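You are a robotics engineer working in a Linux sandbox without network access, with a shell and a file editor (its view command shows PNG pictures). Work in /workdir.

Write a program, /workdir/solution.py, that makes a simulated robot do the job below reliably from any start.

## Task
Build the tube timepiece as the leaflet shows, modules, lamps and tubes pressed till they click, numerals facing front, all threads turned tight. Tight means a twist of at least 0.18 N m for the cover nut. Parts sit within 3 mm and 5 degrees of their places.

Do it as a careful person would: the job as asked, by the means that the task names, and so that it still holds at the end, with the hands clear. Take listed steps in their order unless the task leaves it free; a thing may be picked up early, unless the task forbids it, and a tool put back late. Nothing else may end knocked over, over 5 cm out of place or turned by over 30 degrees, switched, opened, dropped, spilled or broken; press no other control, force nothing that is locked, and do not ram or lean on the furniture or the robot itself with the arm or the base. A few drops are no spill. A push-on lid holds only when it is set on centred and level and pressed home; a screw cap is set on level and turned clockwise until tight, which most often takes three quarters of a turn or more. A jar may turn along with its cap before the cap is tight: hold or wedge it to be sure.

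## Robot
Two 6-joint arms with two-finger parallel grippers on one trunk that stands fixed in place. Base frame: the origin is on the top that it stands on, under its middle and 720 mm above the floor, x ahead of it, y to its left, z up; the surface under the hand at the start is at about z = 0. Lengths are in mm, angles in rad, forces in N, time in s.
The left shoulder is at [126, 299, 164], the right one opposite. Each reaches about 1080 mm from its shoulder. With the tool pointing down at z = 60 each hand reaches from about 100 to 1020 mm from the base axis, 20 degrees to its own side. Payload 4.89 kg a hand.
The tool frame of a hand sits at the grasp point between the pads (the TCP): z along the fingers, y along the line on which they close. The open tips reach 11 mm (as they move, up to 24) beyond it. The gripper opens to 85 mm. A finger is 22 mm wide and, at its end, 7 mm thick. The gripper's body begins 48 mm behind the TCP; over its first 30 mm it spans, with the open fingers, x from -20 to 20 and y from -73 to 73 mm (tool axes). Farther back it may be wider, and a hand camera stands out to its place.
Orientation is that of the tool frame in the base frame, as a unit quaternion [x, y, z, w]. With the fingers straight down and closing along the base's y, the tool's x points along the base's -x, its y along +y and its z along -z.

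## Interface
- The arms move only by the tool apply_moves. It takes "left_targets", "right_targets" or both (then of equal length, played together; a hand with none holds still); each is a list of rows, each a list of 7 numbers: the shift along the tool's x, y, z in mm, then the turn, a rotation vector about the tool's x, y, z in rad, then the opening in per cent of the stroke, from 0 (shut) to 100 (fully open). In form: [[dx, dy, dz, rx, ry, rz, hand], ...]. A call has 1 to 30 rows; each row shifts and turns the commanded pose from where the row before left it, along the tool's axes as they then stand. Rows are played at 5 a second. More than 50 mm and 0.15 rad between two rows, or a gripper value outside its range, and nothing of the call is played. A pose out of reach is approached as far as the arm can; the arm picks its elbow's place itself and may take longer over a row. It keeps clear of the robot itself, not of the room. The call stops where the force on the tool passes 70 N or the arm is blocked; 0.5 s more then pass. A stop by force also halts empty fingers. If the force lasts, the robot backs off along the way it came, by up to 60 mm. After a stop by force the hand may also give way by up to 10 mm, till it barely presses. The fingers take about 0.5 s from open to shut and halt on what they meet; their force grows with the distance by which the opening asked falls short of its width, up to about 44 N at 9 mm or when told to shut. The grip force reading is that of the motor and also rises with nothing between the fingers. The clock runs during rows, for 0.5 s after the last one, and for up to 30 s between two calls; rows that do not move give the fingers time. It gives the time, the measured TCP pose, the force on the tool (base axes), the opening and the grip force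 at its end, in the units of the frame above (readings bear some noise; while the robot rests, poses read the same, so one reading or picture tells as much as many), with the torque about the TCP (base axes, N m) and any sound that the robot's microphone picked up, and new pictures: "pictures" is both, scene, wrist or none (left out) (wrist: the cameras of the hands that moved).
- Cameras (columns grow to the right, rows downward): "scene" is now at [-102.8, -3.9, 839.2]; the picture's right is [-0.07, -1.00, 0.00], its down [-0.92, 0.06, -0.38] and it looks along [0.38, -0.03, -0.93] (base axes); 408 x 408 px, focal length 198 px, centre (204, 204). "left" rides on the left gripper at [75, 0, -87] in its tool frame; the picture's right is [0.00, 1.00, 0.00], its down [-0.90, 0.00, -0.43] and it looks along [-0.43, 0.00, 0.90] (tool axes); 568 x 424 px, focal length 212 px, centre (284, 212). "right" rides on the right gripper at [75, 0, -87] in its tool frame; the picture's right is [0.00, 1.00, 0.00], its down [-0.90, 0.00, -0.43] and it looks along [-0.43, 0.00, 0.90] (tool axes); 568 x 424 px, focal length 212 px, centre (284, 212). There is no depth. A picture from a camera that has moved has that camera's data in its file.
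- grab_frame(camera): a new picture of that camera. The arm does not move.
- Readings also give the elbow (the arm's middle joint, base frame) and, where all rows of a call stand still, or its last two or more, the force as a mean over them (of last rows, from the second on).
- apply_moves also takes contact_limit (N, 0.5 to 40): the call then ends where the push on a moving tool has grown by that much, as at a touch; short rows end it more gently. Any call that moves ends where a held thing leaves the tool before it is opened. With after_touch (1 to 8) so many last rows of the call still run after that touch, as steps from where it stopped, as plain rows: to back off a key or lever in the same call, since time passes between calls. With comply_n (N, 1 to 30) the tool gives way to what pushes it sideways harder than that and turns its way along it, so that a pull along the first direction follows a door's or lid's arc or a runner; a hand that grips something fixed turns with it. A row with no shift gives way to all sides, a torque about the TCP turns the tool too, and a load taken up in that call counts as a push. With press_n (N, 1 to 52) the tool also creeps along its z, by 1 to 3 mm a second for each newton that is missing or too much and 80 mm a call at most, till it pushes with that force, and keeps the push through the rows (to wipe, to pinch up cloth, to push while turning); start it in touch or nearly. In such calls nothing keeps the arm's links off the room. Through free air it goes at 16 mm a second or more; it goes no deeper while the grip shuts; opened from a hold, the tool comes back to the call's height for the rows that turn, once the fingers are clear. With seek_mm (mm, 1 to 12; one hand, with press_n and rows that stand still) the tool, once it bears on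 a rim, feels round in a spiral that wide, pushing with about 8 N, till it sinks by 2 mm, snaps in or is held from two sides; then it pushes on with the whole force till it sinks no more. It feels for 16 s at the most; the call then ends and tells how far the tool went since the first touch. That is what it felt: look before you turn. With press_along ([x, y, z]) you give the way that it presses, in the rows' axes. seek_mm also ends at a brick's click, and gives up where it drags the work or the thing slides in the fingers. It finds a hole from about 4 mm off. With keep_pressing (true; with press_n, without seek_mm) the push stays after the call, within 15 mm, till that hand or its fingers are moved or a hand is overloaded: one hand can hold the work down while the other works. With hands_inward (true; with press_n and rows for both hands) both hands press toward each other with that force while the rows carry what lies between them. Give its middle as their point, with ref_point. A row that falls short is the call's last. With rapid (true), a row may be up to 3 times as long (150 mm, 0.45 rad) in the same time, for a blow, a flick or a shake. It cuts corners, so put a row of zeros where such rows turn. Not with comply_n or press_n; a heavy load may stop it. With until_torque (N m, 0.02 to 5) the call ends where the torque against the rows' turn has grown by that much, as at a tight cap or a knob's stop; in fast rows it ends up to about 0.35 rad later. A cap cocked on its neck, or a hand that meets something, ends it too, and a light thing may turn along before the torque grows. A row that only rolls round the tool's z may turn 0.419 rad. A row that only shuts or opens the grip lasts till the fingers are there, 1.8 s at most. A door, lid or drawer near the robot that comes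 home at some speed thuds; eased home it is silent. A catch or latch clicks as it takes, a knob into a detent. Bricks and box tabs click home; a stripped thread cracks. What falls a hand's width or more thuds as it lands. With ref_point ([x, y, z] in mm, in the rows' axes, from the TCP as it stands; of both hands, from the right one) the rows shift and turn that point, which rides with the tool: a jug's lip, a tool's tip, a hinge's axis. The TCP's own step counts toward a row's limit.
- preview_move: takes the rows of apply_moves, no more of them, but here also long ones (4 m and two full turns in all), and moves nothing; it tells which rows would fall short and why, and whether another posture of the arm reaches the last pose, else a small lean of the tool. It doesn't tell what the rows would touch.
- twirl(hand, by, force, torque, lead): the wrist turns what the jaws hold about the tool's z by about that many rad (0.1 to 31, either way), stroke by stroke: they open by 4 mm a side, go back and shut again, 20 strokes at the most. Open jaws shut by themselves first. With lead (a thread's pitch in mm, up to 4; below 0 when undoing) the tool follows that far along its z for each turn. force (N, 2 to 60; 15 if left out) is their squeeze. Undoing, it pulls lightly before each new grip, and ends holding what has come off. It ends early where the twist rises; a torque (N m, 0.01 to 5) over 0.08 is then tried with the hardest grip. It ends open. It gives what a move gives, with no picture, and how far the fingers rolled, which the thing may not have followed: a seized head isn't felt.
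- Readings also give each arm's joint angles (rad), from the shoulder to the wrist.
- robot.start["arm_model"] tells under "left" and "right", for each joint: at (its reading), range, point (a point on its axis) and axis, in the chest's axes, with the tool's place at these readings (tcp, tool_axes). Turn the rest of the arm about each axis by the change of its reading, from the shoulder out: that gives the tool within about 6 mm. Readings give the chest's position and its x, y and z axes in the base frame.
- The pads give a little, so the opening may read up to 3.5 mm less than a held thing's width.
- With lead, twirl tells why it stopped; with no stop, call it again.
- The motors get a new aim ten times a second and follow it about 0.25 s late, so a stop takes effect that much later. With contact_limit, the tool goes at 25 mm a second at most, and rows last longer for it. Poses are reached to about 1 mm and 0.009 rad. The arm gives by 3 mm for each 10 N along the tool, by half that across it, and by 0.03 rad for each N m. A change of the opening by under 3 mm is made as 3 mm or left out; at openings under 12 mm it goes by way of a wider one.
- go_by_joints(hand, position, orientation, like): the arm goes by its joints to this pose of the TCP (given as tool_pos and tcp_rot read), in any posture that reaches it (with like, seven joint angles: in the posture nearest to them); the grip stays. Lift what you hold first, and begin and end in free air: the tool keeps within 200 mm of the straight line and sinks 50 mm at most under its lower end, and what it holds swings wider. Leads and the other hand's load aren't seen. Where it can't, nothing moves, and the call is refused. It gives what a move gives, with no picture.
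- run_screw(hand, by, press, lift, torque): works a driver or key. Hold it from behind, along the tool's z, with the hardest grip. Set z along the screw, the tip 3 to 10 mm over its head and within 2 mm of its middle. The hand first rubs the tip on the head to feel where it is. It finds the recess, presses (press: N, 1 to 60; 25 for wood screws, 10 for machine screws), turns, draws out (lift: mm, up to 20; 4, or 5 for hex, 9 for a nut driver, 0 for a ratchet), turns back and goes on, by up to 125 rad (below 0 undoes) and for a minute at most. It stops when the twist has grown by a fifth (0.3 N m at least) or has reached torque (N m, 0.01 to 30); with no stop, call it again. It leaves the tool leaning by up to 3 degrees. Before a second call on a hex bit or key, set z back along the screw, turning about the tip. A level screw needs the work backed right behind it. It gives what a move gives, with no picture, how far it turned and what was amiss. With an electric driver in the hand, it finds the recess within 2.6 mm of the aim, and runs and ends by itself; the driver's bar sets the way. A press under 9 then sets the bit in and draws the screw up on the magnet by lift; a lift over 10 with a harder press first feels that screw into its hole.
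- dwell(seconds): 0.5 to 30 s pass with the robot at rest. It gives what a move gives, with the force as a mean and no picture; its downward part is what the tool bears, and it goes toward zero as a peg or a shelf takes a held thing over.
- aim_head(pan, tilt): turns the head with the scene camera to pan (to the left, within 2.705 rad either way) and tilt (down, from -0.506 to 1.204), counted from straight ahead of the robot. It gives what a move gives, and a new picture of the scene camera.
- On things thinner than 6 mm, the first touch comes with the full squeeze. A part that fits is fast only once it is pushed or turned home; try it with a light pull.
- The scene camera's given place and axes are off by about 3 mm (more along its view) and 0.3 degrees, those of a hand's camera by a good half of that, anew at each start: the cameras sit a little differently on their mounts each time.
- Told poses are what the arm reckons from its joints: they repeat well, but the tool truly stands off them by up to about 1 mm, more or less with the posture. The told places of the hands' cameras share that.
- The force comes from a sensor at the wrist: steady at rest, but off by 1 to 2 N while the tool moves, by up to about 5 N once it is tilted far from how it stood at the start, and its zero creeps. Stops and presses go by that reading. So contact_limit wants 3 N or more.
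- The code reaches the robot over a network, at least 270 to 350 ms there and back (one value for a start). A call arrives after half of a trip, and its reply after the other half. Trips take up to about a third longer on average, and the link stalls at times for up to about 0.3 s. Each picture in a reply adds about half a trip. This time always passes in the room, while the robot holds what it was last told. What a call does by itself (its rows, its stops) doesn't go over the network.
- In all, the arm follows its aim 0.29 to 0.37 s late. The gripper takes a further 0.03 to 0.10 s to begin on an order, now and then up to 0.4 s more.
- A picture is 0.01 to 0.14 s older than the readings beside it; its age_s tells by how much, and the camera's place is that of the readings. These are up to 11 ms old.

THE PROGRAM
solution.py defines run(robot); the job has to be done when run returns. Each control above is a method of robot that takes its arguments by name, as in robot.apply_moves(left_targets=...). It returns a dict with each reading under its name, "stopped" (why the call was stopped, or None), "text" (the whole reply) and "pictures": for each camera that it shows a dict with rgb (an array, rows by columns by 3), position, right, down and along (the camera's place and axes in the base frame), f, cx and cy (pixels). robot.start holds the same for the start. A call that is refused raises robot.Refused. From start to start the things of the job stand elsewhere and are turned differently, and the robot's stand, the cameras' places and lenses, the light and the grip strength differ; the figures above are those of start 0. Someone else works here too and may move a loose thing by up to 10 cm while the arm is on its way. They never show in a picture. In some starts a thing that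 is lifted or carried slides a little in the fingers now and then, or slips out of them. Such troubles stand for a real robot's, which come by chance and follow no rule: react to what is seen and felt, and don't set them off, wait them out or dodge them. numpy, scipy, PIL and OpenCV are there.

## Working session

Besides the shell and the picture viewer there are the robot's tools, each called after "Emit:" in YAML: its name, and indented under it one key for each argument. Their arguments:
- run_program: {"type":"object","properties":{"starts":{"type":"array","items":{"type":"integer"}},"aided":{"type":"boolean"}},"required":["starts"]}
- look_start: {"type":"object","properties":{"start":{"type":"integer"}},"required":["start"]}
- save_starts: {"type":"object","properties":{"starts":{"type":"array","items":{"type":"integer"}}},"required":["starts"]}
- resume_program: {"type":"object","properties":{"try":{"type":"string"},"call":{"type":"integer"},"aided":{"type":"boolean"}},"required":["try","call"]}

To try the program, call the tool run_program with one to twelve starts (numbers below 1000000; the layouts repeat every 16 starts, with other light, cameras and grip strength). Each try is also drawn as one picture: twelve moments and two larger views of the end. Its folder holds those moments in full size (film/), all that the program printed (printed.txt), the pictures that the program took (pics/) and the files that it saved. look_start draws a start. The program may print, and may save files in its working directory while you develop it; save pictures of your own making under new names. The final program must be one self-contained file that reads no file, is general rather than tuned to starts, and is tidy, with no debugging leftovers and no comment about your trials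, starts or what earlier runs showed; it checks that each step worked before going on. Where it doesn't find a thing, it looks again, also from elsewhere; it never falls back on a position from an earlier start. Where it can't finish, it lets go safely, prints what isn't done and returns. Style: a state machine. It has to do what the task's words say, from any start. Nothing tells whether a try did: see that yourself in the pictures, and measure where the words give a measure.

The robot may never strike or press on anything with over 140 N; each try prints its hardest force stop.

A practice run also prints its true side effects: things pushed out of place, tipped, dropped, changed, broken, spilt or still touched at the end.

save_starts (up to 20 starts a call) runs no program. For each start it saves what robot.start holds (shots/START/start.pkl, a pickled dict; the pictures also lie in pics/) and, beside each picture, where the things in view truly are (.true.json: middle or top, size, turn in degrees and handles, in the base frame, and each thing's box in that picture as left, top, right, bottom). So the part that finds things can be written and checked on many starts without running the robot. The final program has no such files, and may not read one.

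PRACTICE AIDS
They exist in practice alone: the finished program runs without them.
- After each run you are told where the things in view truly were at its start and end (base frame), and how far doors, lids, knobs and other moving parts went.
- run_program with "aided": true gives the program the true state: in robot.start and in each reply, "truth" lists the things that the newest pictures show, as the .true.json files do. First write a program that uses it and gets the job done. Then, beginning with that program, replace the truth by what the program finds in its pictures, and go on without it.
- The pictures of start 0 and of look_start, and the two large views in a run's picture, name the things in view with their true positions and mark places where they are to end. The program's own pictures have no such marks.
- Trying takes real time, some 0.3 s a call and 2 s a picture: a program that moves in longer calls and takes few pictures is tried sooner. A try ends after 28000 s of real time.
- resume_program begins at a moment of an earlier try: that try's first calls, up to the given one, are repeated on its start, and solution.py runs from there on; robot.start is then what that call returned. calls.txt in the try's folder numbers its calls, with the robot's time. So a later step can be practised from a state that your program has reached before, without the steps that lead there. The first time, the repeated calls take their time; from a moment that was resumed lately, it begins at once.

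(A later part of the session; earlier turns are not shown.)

View /workdir/view/a.png

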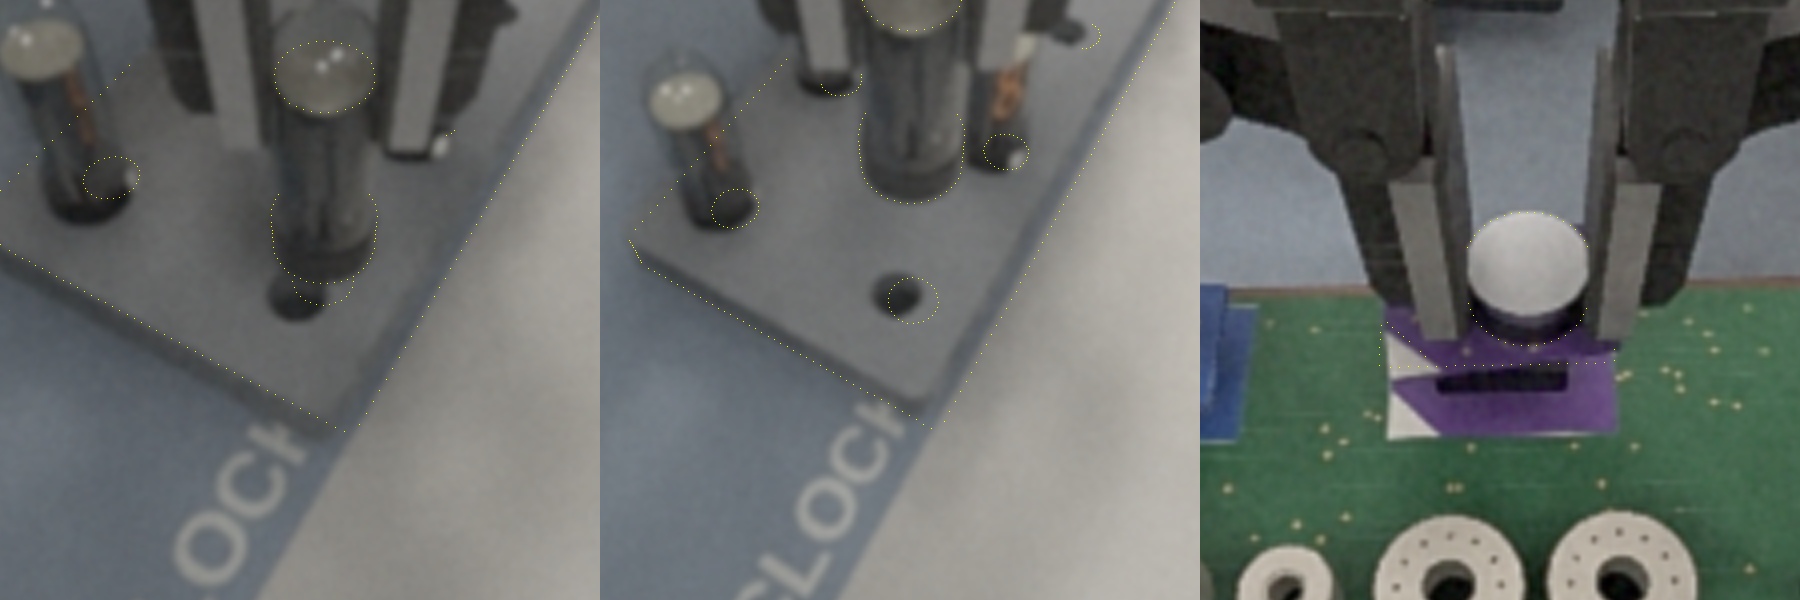

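```bash
cd /workdir && ls && wc -l src/*.py && ls runs | tail -20
```

```text
bak
dev
lg.sh
mk.sh
pics
runs
shots
sm.sh
solution.py
src
start0
view
    77 src/a_head.py
    85 src/b_arm.py
   214 src/c_space.py
   150 src/d_body.py
   274 src/e_see.py
   165 src/f_kit.py
   221 src/g_find.py
   130 src/h_grasp.py
    91 src/i_chart.py
   157 src/j_cell.py
   586 src/k_build.py
  2150 total
040_start23
040_start25
040_start27
040_start28
040_start29
040_start30
041_start30
042_start28
043_start18
044_start9
045_start18
045_start20
045_start22
045_start24
045_start26
045_start27
045_start28
045_start29
045_start30
045_start31
```

```bash
cd /workdir && cat src/a_head.py src/e_see.py src/f_kit.py
```

```text
"""Builds the tube timepiece: modules, spacers, cover, nuts, lamps and tubes, in the leaflet's order.

Lengths are in mm. A pose is a 4 x 4 matrix in the base frame. One arm works at a time while the
other stands upright. Every part is measured with the hand camera before it is taken, measured again
in the hand against the plinth, set in by touch, and checked before the next one is begun.
"""
import itertools
import re
from collections import Counter
from dataclasses import dataclass, field, replace
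from functools import cached_property

import cv2
import numpy as np
from scipy import ndimage
from scipy.spatial.transform import Rotation

HANDS = ('right', 'left')
X, Y, Z = np.eye(3)


# ---------------------------------------------------------------- poses

def pose(position=(0, 0, 0), rotation=np.eye(3)):
    result = np.eye(4)
    result[:3, :3], result[:3, 3] = rotation, position
    return result


def turn(axis, degrees):
    return pose(rotation=Rotation.from_rotvec(np.multiply(axis, np.radians(degrees))).as_matrix())


def upright(x, y, z=0.0, yaw=0.0):
    return pose((x, y, z)) @ turn(Z, yaw)


def shifted(frame, offset):
    return pose(offset) @ frame


def inverse(frame):
    return np.linalg.inv(frame)


def carry(frame, points):
    return np.asarray(points, float) @ frame[:3, :3].T + frame[:3, 3]


def yaw_of(frame):
    return np.degrees(np.arctan2(frame[1, 0] - frame[0, 1], frame[0, 0] + frame[1, 1]))


def lean_of(frame):
    return np.degrees(np.arccos(np.clip(frame[2, 2], -1, 1)))


def wrap(degrees, period=360):
    return (degrees + period / 2) % period - period / 2


def angle_between(a, b):
    return np.degrees(np.arccos(np.clip((np.trace(a[:3, :3].T @ b[:3, :3]) - 1) / 2, -1, 1)))


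def distance(a, b):
    return np.linalg.norm(a[:3, 3] - b[:3, 3])


def straight(start, goal, step, degrees=8.0):
    count = max(1, int(np.ceil(distance(start, goal) / step)), int(np.ceil(angle_between(start, goal) / degrees)))
    spin = Rotation.from_matrix(goal[:3, :3] @ start[:3, :3].T).as_rotvec()
    return [pose(start[:3, 3] + s * (goal[:3, 3] - start[:3, 3]),
                 Rotation.from_rotvec(s * spin).as_matrix() @ start[:3, :3]) for s in np.arange(1, count + 1) / count]


DOWN = turn(Y, 180)


# ---------------------------------------------------------------- measuring with pictures

@dataclass
class Paint:
    """A colour as bands of hue, saturation and brightness, and the way it differs from its surroundings."""
    hue: tuple = (-999, 999)
    saturation: tuple = (-1, 9)
    brightness: tuple = (-9, 9)
    tint: tuple = (0, 0, 0)


LIGHTER, DARKER = (0.3, 0.5, 0.2), (-0.3, -0.5, -0.2)
PAINTS = {
    'any': Paint(),
    'white': Paint(saturation=(-1, 0.11), brightness=(-0.55, 9), tint=LIGHTER),
    'grey': Paint(saturation=(-1, 0.115), brightness=(-1.25, -0.2)),
    'metal': Paint(saturation=(-1, 0.13), brightness=(-1.4, 9)),
    'dark': Paint(saturation=(-1, 0.3), brightness=(-9, -1.15)),
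    'black': Paint(brightness=(-9, -1.0), tint=DARKER),
    'red': Paint((-16, 25), (0.3, 9), tint=(0.7, -0.7, -0.5)),
    'purple': Paint((48, 88), (0.28, 9), tint=(0.3, -1.1, 0.6)),
    'blue': Paint((104, 142), (0.38, 9), tint=(-0.9, -0.2, 0.8)),
    'green': Paint((-172, -135), (0.35, 9), tint=(-0.9, 0.9, -0.2)),
    'orange': Paint((-50, -18), (0.26, 9), (-1.1, 9), (0.9, -0.2, -0.8)),
    'brass': Paint((-92, -54), (0.24, 9), tint=(0.7, 0.3, -1.1)),
    'wood': Paint((-70, 15), (0.08, 0.6)),
    'cream': Paint((-100, -55), (0.1, 0.25), (-0.6, 9), (1.0, 0.5, -1.2))}
MAT_TONE, BENCH_TONE = np.array([-0.12, 0.12, -0.3]), np.array([-0.01, -0.01, 0.13])


def tones(image):
    """Red against green, blue against green, and brightness, all as logarithms."""
    red, green, blue = np.moveaxis(np.log(image + 6), -1, 0)
    return np.stack([red - green, blue - green, (red + green + blue) / 3], axis=-1)


def within(values, band, softness):
    return np.clip(np.minimum(values - band[0], band[1] - values) / softness + 0.5, 0, 1)


def camera_pose(picture):
    left, _, right = np.linalg.svd(np.column_stack([picture['right'], picture['down'], picture['along']]))
    return pose(picture['position'], left @ right)


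def outline(points, tangents, outward, colour):
    """Edge samples, one to a row: place, direction, the way out, and how the inside differs in colour."""
    return np.hstack(np.broadcast_arrays(points, tangents, outward, np.array(PAINTS[colour].tint, float)))


def moved_edges(edges, frame):
    return np.hstack([carry(frame, edges[:, :3]), edges[:, 3:6] @ frame[:3, :3].T,
                      edges[:, 6:9] @ frame[:3, :3].T, edges[:, 9:]])


def segment(start, end, outward, colour):
    start, end = np.array(start, float), np.array(end, float)
    length = np.linalg.norm(end - start)
    count = int(length / (1.2 + length / 120))
    shares = (np.arange(count)[:, None] + 1) / (count + 1)
    return outline(start + shares * (end - start), (end - start) / length, outward, colour)


def circle(x, y, z, radius, colour, middle=0.0, span=180.0):
    count = int(np.radians(2 * span) * radius / 1.2)
    angles = np.radians(middle + span * (2 * np.arange(count) + 1 - count) / max(count, 1))
    out = np.column_stack([np.cos(angles), np.sin(angles), 0 * angles])
    return outline((x, y, z) + radius * out, np.cross(Z, out), out, colour)


def silhouette(solid, eye):
    """The edges along which a solid stands out against what is behind it."""
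    eye, half, edges = carry(inverse(solid.frame), eye), np.array(solid.half), [np.zeros((0, 12))]
    if solid.radius:
        bearing = np.degrees(np.arctan2(eye[1], eye[0]))
        span = np.degrees(np.arccos(min(solid.radius / (np.hypot(*eye[:2]) + 1e-9), 1)))
        for z in (half[2], -half[2]):
            arc = (bearing + 180, 180 - span) if eye[2] * np.sign(z) > half[2] else (bearing, span)
            edges.append(circle(0, 0, z, solid.radius, solid.colour, *arc))
        for angle in np.radians([bearing + span, bearing - span] if span else []):
            out = np.array([np.cos(angle), np.sin(angle), 0])
            edges.append(segment(solid.radius * out - half * Z, solid.radius * out + half * Z, out, solid.colour))
    else:
        for (a, b, along), (i, j) in itertools.product([(X, Y, Z), (Y, Z, X), (Z, X, Y)], lattice((1, -1), (1, -1))):
            if (eye @ a * i > half @ a) != (eye @ b * j > half @ b):
                middle, out = half * (i * a + j * b), i * a + j * b
                edges.append(segment(middle - half * along, middle + half * along, out, solid.colour))
    return moved_edges(np.vstack(edges), solid.frame)


def fill(image, pixels, value):
    hull = cv2.convexHull(np.round(16 * np.clip(pixels, -3e4, 3e4)).astype(np.int32))
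    cv2.fillConvexPoly(image, hull, value, shift=4)


def hand_solids(gap):
    """The gripper in the tool's frame, a little too large, for telling what it hides."""
    tip, solids = tip_reach(gap), [block(0, 0, 42, 110, -110, -58)]
    for side in (1, -1):
        for length, width, bottom, top in ((23, 8, tip - 14, tip + 0.5), (23, 15, tip - 39, tip - 10),
                                           (32, 30, -70, tip - 40)):
            solids.append(block(0, side * (gap + width - 0.6) / 2, length, width, bottom, top))
    return solids


def rod(start, end, radius):
    axis = (end - start) / np.linalg.norm(end - start)
    frame = pose((start + end) / 2, Rotation.align_vectors([axis], [Z])[0].as_matrix())
    return Solid(frame, (radius, radius, np.linalg.norm(end - start) / 2 + radius), radius)


def robot_solids(joints, looking=None):
    """The mast and both arms, but for the hand whose camera is looking."""
    solids = [cylinder(0, 0, 48, 0, 60), block(-30, 0, 160, 60, 60, 100), rod(MAST[3, :3], MAST[-6, :3], 32)]
    for hand in HANDS:
        spheres = forward(hand, joints[hand])[1]
        solids.append(cylinder(*spheres[0, :2], 77, 0, 50))
        for link in range(1, list(LINKS).index('gripper') if hand == looking else len(LINKS)):
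            solids.append(rod(*spheres[LINK_OF == link][[0, -1]], RADII[LINK_OF == link][0] + 6))
    return solids


class View:
    """A picture with the pose of its camera and the parts of the robot that stand in its way."""

    def __init__(self, picture, frame, blockers=(), zoom=1.0):
        self.image = cv2.GaussianBlur(picture['rgb'].astype(np.float32), (0, 0), 0.55)
        self.focal, self.centre = zoom * picture['f'], np.array([picture['cx'], picture['cy']]) - 0.5
        self.frame, self.blockers = frame, list(blockers)
        self.clear = ~self.covered(self.blockers)
        self.tones, self.paints = tones(cv2.GaussianBlur(self.image, (0, 0), 0.5)), {}

    @property
    def eye(self):
        return self.frame[:3, 3]

    def pixels(self, in_camera):
        return self.centre + self.focal * in_camera[..., :2] / np.maximum(in_camera[..., 2:], 1e-3)

    def project(self, points):
        return self.pixels(carry(inverse(self.frame), points))

    def ground(self, pixels, height):
        """Where the rays through these pixels meet a level plane."""
        flat = (np.asarray(pixels, float) - self.centre) / self.focal
        rays = np.concatenate([flat, np.ones_like(flat[..., :1])], axis=-1) @ self.frame[:3, :3].T
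        return self.eye + rays * (height - self.eye[2]) / np.minimum(rays[..., 2:], -1e-3)

    def inside(self, pixels, margin=3):
        size = np.array(self.image.shape[1::-1]) - 1
        return np.all((pixels > margin) & (pixels < size - margin), axis=-1)

    def scale(self, point):
        """Pixels to the millimetre at this point."""
        return self.focal / max(carry(inverse(self.frame), point)[2], 20)

    def sample(self, pixels):
        where = np.moveaxis(pixels[..., ::-1], -1, 0)
        return np.stack([ndimage.map_coordinates(self.image[..., channel], where, order=1, mode='nearest')
                         for channel in range(3)], axis=-1)

    def look_up(self, layer, points):
        """The values of a layer over the picture at these points, and zero outside of the picture."""
        where = np.moveaxis(self.project(points)[..., ::-1], -1, 0)
        return ndimage.map_coordinates(layer.astype(np.float32), where, order=1)

    def covered(self, solids, margin=0):
        """The pixels that these solids cover."""
        mask = np.zeros(self.image.shape[:2], np.uint8)
        for solid in solids:
            points = carry(inverse(self.frame), solid.corners())
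            if points[:, 2].min() < 5:
                points = carry(inverse(self.frame), solid.points())
            if np.any(points[:, 2] > 5):
                fill(mask, self.pixels(points[points[:, 2] > 5]), 1)
        return cv2.dilate(mask, np.ones((2 * margin + 1,) * 2, np.uint8)) > 0

    def balance(self, bench, solids):
        """Takes out the cast and brightness of the picture by the bare mat and bench in it."""
        pixels = np.argwhere((self.clear & ~self.covered(solids, 2))[::5, ::5])[:, ::-1] * 5
        points = self.ground(pixels, 0)
        off = self.tones[pixels[:, 1], pixels[:, 0]] - np.where(bench.on_mat(points)[:, None], MAT_TONE, BENCH_TONE)
        bare = bench.holds(points, -25)
        self.tones = self.tones - np.median(off[bare] if bare.sum() > 30 else off, axis=0).astype(np.float32)

    def paint(self, colour):
        """How well each pixel agrees with a colour, from 0 to 1."""
        if colour not in self.paints:
            paint, (red, blue, brightness) = PAINTS[colour], np.moveaxis(self.tones, -1, 0)
            saturation = np.hypot(red, blue)
            self.paints[colour] = np.minimum.reduce([
                within(np.degrees(np.arctan2(blue, red)), paint.hue, 10), within(brightness, paint.brightness, 0.25),
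                within(saturation, paint.saturation, 0.01 + 0.25 * saturation), self.clear]).astype(np.float32)
        return self.paints[colour]

    def shows(self, points, solids=(), margin=0.6):
        """Which points are in the picture with nothing in the way."""
        seen = self.inside(self.project(points))
        clutter, rays = Clutter([*self.blockers, *solids], hollow=True), self.eye - points
        lengths = np.linalg.norm(rays, axis=1)
        travelled = np.full(len(points), 2.5)
        for _ in range(45):
            open_ = np.flatnonzero(seen & (travelled < lengths - 25))
            if not len(open_):
                break
            room = clutter.distances(points[open_] + rays[open_] * (travelled / lengths)[open_, None])
            seen[open_] = room > np.minimum(margin, 0.1 * travelled[open_] - 0.3)
            travelled[open_] += np.maximum(room, 1.2)
        return seen

    def across(self, edges, relative):
        """The edges' pixels and their outward normals in the picture."""
        points = carry(relative, edges[:, :3])
        pixels = self.pixels(points)
        along = self.pixels(points + 0.1 * edges[:, 3:6] @ relative[:3, :3].T) - pixels
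        out = self.pixels(points + 0.1 * edges[:, 6:9] @ relative[:3, :3].T) - pixels
        normals = along[:, ::-1] * (1, -1) / (np.linalg.norm(along, axis=1, keepdims=True) + 1e-9)
        return pixels, normals * np.where((normals * out).sum(1, keepdims=True) < 0, -1, 1)

    def contrast(self, pixels, normals, tints):
        """How strongly the picture steps across each row of edge samples, in the way that its tint asks."""
        inner, outer = self.sample(pixels - 0.6 * normals), self.sample(pixels + 0.6 * normals)
        step = (inner - outer) / ((inner + outer).mean((-1, -2), keepdims=True) / 2 + 25)
        return np.where(np.any(tints != 0, axis=-1), (step * tints).sum(-1), np.sqrt((step ** 2).mean(-1)))

    def match(self, edges, relative, reach):
        """Looks across each edge sample for the step in the picture: its pixel, normal and weight."""
        pixels, normals = self.across(edges, relative)
        offsets = np.arange(-reach - 0.25, reach + 0.3, 0.25)
        response = self.contrast(pixels[:, None] + offsets[:, None] * normals[:, None], normals[:, None],
                                 edges[:, None, 9:])
        middle, before, after = response[:, 1:-1], response[:, :-2], response[:, 2:]
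        peaks = np.where((middle >= before) & (middle > after), middle, 0)
        best = np.argmax(np.minimum(peaks, 0.25 + 0.1 * peaks) * np.exp(-0.5 * (offsets[1:-1] / reach) ** 2), axis=1)
        rows = np.arange(len(edges))
        low, top, high = before[rows, best], middle[rows, best], after[rows, best]
        shift = offsets[best + 1] + np.clip(0.125 * (low - high) / np.minimum(low - 2 * top + high, -1e-6), -0.2, 0.2)
        return pixels + shift[:, None] * normals, normals, np.clip((peaks[rows, best] - 0.025) / 0.08, 0, 1)


def nudge(params):
    """A small motion from three shifts in mm and three turns in degrees."""
    return pose(params[:3], Rotation.from_rotvec(np.radians(params[3:6])).as_matrix())


def register(sights, spreads, reaches=(3.0, 2.0, 1.25)):
    """Fits parameters so that edges fall on the steps in the pictures.

    A sight is a view, its edges and a function from the parameters to the edges' frame as the camera
    has it. Spreads say how far each parameter may be expected to stray from zero. Returns the
    parameters, the share of edges that were found in place and how far each parameter is in doubt.
    """
    spreads = np.array(spreads, float)
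    params, free = np.zeros(len(spreads)), np.flatnonzero(spreads)
    prior = np.diag(spreads[free] ** -2.0)
    for reach in reaches:
        matches = [view.match(edges, relative(params), reach) for view, edges, relative in sights]
        strengths = np.concatenate([strength for _, _, strength in matches])

        def misses(trial):
            return np.concatenate([((view.pixels(carry(relative(trial), edges[:, :3])) - found) * normals).sum(1)
                                   for (view, edges, relative), (found, normals, _) in zip(sights, matches)])

        for tolerance in (reach / 2, reach / 3, reach / 4):
            miss = misses(params)
            slopes = np.column_stack([(misses(params + 0.01 * np.eye(len(params))[i]) - miss) / 0.01 for i in free])
            weights = strengths / (1 + (miss / tolerance) ** 2) / 0.6 ** 2
            normal = slopes.T @ (slopes * weights[:, None]) + prior
            params[free] -= np.linalg.solve(normal, slopes.T @ (weights * miss) + prior @ params[free])
    doubt = np.zeros(len(spreads))
    doubt[free] = np.sqrt(np.diag(np.linalg.inv(normal)))
    return params, float(np.mean((np.abs(misses(params)) < 0.7) & (strengths > 0.25))), doubt


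# ---------------------------------------------------------------- the kit

@dataclass
class Pinch:
    """Where the fingers may take a part: a point, the way they close, the width, and how low they may reach.

    One that is not firm serves only to set the part down elsewhere.
    """
    point: tuple
    azimuth: float
    width: float
    floor: float
    cost: float = 0.0
    firm: bool = True
    elevation: float = 0.0


@dataclass(eq=False)
class Kind:
    """The shape of a thing. Its origin is at the middle of its foot, its front is toward -y.

    It is found by its key colour. Period is the turn after which it looks the same, 0 if it is round.
    Tips are the turns about x at which it can lie, and entry is how far above its seat it meets the socket.
    """
    name: str
    key: str
    solids: list
    holes: tuple = ()
    period: int = 360
    tips: tuple = (0,)
    pinches: tuple = ()
    entry: float = 0.0
    glass: tuple = ()

    def edges(self, eye):
        return np.vstack([silhouette(solid, eye) for solid in self.solids if solid.edged]
                         + [hole for hole in self.holes if eye[2] > hole[0, 2]])

    def at(self, frame):
        return [solid.moved(frame) for solid in self.solids]

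    @cached_property
    def corners(self):
        return np.vstack([solid.corners() for solid in (*self.solids, *self.glass)])

    @cached_property
    def points(self):
        return np.vstack([solid.points() for solid in (*self.solids, *self.glass)])

    @cached_property
    def middle(self):
        return (self.corners.min(0) + self.corners.max(0)) / 2

    @cached_property
    def keynote(self):
        """The middle of the part of it that has the key colour."""
        return next(solid for solid in self.solids if solid.colour == self.key).frame[:3, 3]

    @cached_property
    def radius(self):
        return np.linalg.norm(self.corners - self.middle, axis=1).max()

    def lying(self, tip):
        """Its pose when it lies so on level ground, with its middle over the origin."""
        frame = turn(X, tip) @ pose(-self.middle)
        return shifted(frame, -carry(frame, self.corners)[:, 2].min() * Z)


def module(name, colour, length, plug, components, pinches):
    solids = [block(0, 0, plug, 6, 0, 7, 'black'), block(0, 0, length, 24, 7, 8.6, colour),
              block(2.8 - length / 2, -9.2, 5.6, 5.6, 8.6, 8.65, 'white', edged=False), *components]
    corner = segment((-length / 2, -4, 8.6), (8 - length / 2, -12, 8.6), X + Y, 'white')
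    by_ends = Pinch((0, 0, 7.8), 0, length, -99, 30, firm=False)
    return Kind(name, colour, solids, (corner,), tips=(0, 38, -38, 125, -125, 180), pinches=(*pinches, by_ends), entry=7)


def all_round(width, length, *levels):
    """Pinches of a round part: from every side at some heights, each with its floor, and end to end.

    Only those at the first height are firm.
    """
    return (*[Pinch((0, 0, height), azimuth, width, floor, 10 * index, index == 0)
              for index, (height, floor) in enumerate(levels) for azimuth in range(0, 180, 15)],
            *[Pinch((x, 0, length / 2), -90, length, -99, 150 + abs(x), False, 90) for x in (0, 7, -7)])


BOARD, ROW, BACK, HOLDER_TOP, SUNK = 27.6, -19.0, 24.0, 14.0, 7.0
TUBE_PLACES, LAMP_PLACES, STUD_PLACES = (-88, -62, -13, 13, 62, 88), (-37.5, 37.5), (-120, 120)
MODULE_PLACES = ((-75, 'red', 54.5, 39.4), (0, 'blue', 48.6, 31.4), (70, 'purple', 40.5, 23.4))
COVER_BORES = (*[(x, 11) for x in TUBE_PLACES], *[(x, 6.8) for x in LAMP_PLACES], *[(x, 3.6) for x in STUD_PLACES])

PLINTH = Kind('plinth', 'green', [
    block(0, 0, 272, 90, 0, 26, 'wood', edged=False), block(0, 0, 262, 80, 26, BOARD, 'green'),
    *[block(x, BACK, pad, 28.5, BOARD, BOARD + 0.1, colour) for x, colour, pad, _ in MODULE_PLACES],
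    *[block(x, BACK, socket, 11.4, BOARD, 35.6, 'dark') for x, _, _, socket in MODULE_PLACES],
    *[cylinder(x, ROW, 11, BOARD, 36.6, 'white') for x in TUBE_PLACES],
    *[cylinder(x, ROW, 7, BOARD, 36.2, 'white') for x in LAMP_PLACES],
    *[cylinder(x, ROW, 3, BOARD, 51.6, edged=False) for x in STUD_PLACES]],
    (*[circle(x, ROW, 36.6, 3.9, 'black', 90, 140) for x in TUBE_PLACES],
     *[circle(x, ROW, 36.2, 2.5, 'black') for x in LAMP_PLACES]))
SUPPLY = module('supply module', 'red', 50, 33,
                [block(12, 0, 16, 16, 8.6, 17, 'metal'), cylinder(-8, 2, 5, 8.6, 18.6, 'metal')],
                (Pinch((3.5, 1, 13), 0, 33, 9.6), Pinch((7, 0, 13), 90, 16, 9.6, 35)))
CONTROLLER = module('controller module', 'blue', 44, 25,
                    [block(8, 0, 20, 16, 8.6, 16.5, 'metal'), block(-10, 2, 8, 8, 8.6, 9.6, 'dark')],
                    (Pinch((8, 0, 13.5), 0, 20, 10.4), Pinch((4, 0, 13), 90, 16, 9.6, 15)))
TIMEKEEPER = module('timekeeper module', 'purple', 36, 17, [cylinder(5, 0, 9.6, 8.6, 16.7, 'metal')],
                    tuple(Pinch((5, 0, 13), azimuth, 19.4, 9.6, cost)
                          for azimuth, cost in ((0, 0), (90, 5), (45, 10), (135, 10))))
SPACER = Kind('spacer', 'brass', [cylinder(0, 0, 6.6, 0, 11.4, 'brass')],
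              period=0, tips=(0, 90), pinches=all_round(13.4, 11.8, (7, 2), (9.5, -7)), entry=23)
COVER = Kind('cover', 'dark', [block(0, 0, 262, 38, 0, 4, 'dark', bores=COVER_BORES)],
             tuple(circle(x, 0, z, radius, 'any') for x, radius in COVER_BORES for z in (0, 4)), period=180,
             pinches=tuple(Pinch((x, 0, z), 90, 38, z - 3.5, abs(x) + 9 * (z - 2))
                           for x in (0, 25, -25) for z in (2, 4.3)), entry=12)
NUT = Kind('nut', 'cream', [cylinder(0, 0, 7, 0, 4.5, 'brass'), cylinder(0, 0, 12.6, 4.5, 14.6, 'cream')],
           (circle(0, 0, 14.6, 3.1, 'black'),), period=0, tips=(0, 90, 180), pinches=all_round(25.8, 14.6, (9.5, 2.5), (9.5, -7)),
           entry=8.6)
LAMP = Kind('lamp', 'orange', [cylinder(0, 0, 2, 0, 7, edged=False), cylinder(0, 0, 6, 7, 28.8, 'white'),
                               cylinder(0, 0, 2.7, 28.8, 40.5, 'orange')],
            period=0, tips=(90,), pinches=all_round(12.1, 42.5, (23, 16), (24, 8.5), (24, 6)), entry=7)
TUBE = Kind('tube', 'black', [
    cylinder(0, 0, 3.5, 0, 7, edged=False), cylinder(0, 0, 9.3, 7, 15, 'black'),
    cylinder(0, 0, 6.5, 15, 47.6, 'black', edged=False), cylinder(0, 0, 7.25, 47.6, 48, 'white')],
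    period=0, tips=(90,), pinches=all_round(18, 64, (46, 36.5), (38, 15)), entry=7.2,
    glass=(cylinder(0, 0, 9.1, 15, 64),))
TUBE_HOLDER = Kind('tube holder', 'grey', [block(0, 0, 190, 88, 0, HOLDER_TOP, 'grey')],
                   tuple(circle(x, y, HOLDER_TOP, radius, 'black') for y in (-26, 26)
                         for x, radius in ((-75, 5.9), (-25, 5.9), (25, 5.9), (75, 3.25))))
MODULE_HOLDER = Kind('module holder', 'grey', [block(0, 0, 215, 36, 0, HOLDER_TOP, 'grey')], period=180)
COVER_REST = Kind('cover rest', 'brass', [block(0, 0, 184, 14, 0, 6, 'brass'),
                                          *[block(x, 0, 14, 50, 0, 12, 'brass') for x in (-85, 85)]], period=180)
SLOTS = {TUBE: lattice((-75, -25, 25), (-26, 26), [SUNK]), LAMP: lattice([75], (-26, 26), [SUNK]),
         SUPPLY: [(73, 0, SUNK)], CONTROLLER: [(3, 0, SUNK)], TIMEKEEPER: [(-75, 0, SUNK)]}
MODULES = (SUPPLY, CONTROLLER, TIMEKEEPER)
TOPS = {PLINTH: BOARD, COVER: 4, TUBE_HOLDER: HOLDER_TOP, MODULE_HOLDER: HOLDER_TOP}
REST_TOP = 12.0

SEATS = [*[(kind, upright(x, BACK, 28.6)) for kind, (x, *_) in zip(MODULES, MODULE_PLACES)],
         *[(SPACER, upright(x, ROW, BOARD)) for x in STUD_PLACES], (COVER, upright(0, ROW, 39.6)),
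         *[(NUT, upright(x, ROW, 43.6)) for x in STUD_PLACES], *[(LAMP, upright(x, ROW, 29.4)) for x in LAMP_PLACES],
         *[(TUBE, upright(x, ROW, 29.7)) for x in TUBE_PLACES]]
KIT = Counter(kind for kind, _ in SEATS)


@dataclass(eq=False)
class Thing:
    kind: Kind
    frame: np.ndarray
    merit: float = 0.0
    seated: bool = False

    @property
    def middle(self):
        return carry(self.frame, self.kind.middle)

    @property
    def bottom(self):
        return carry(self.frame, self.kind.corners)[:, 2].min()


def solids_of(things, glass=False):
    return [solid.moved(thing.frame) for thing in things for solid in (*thing.kind.solids, *thing.kind.glass * glass)]
```

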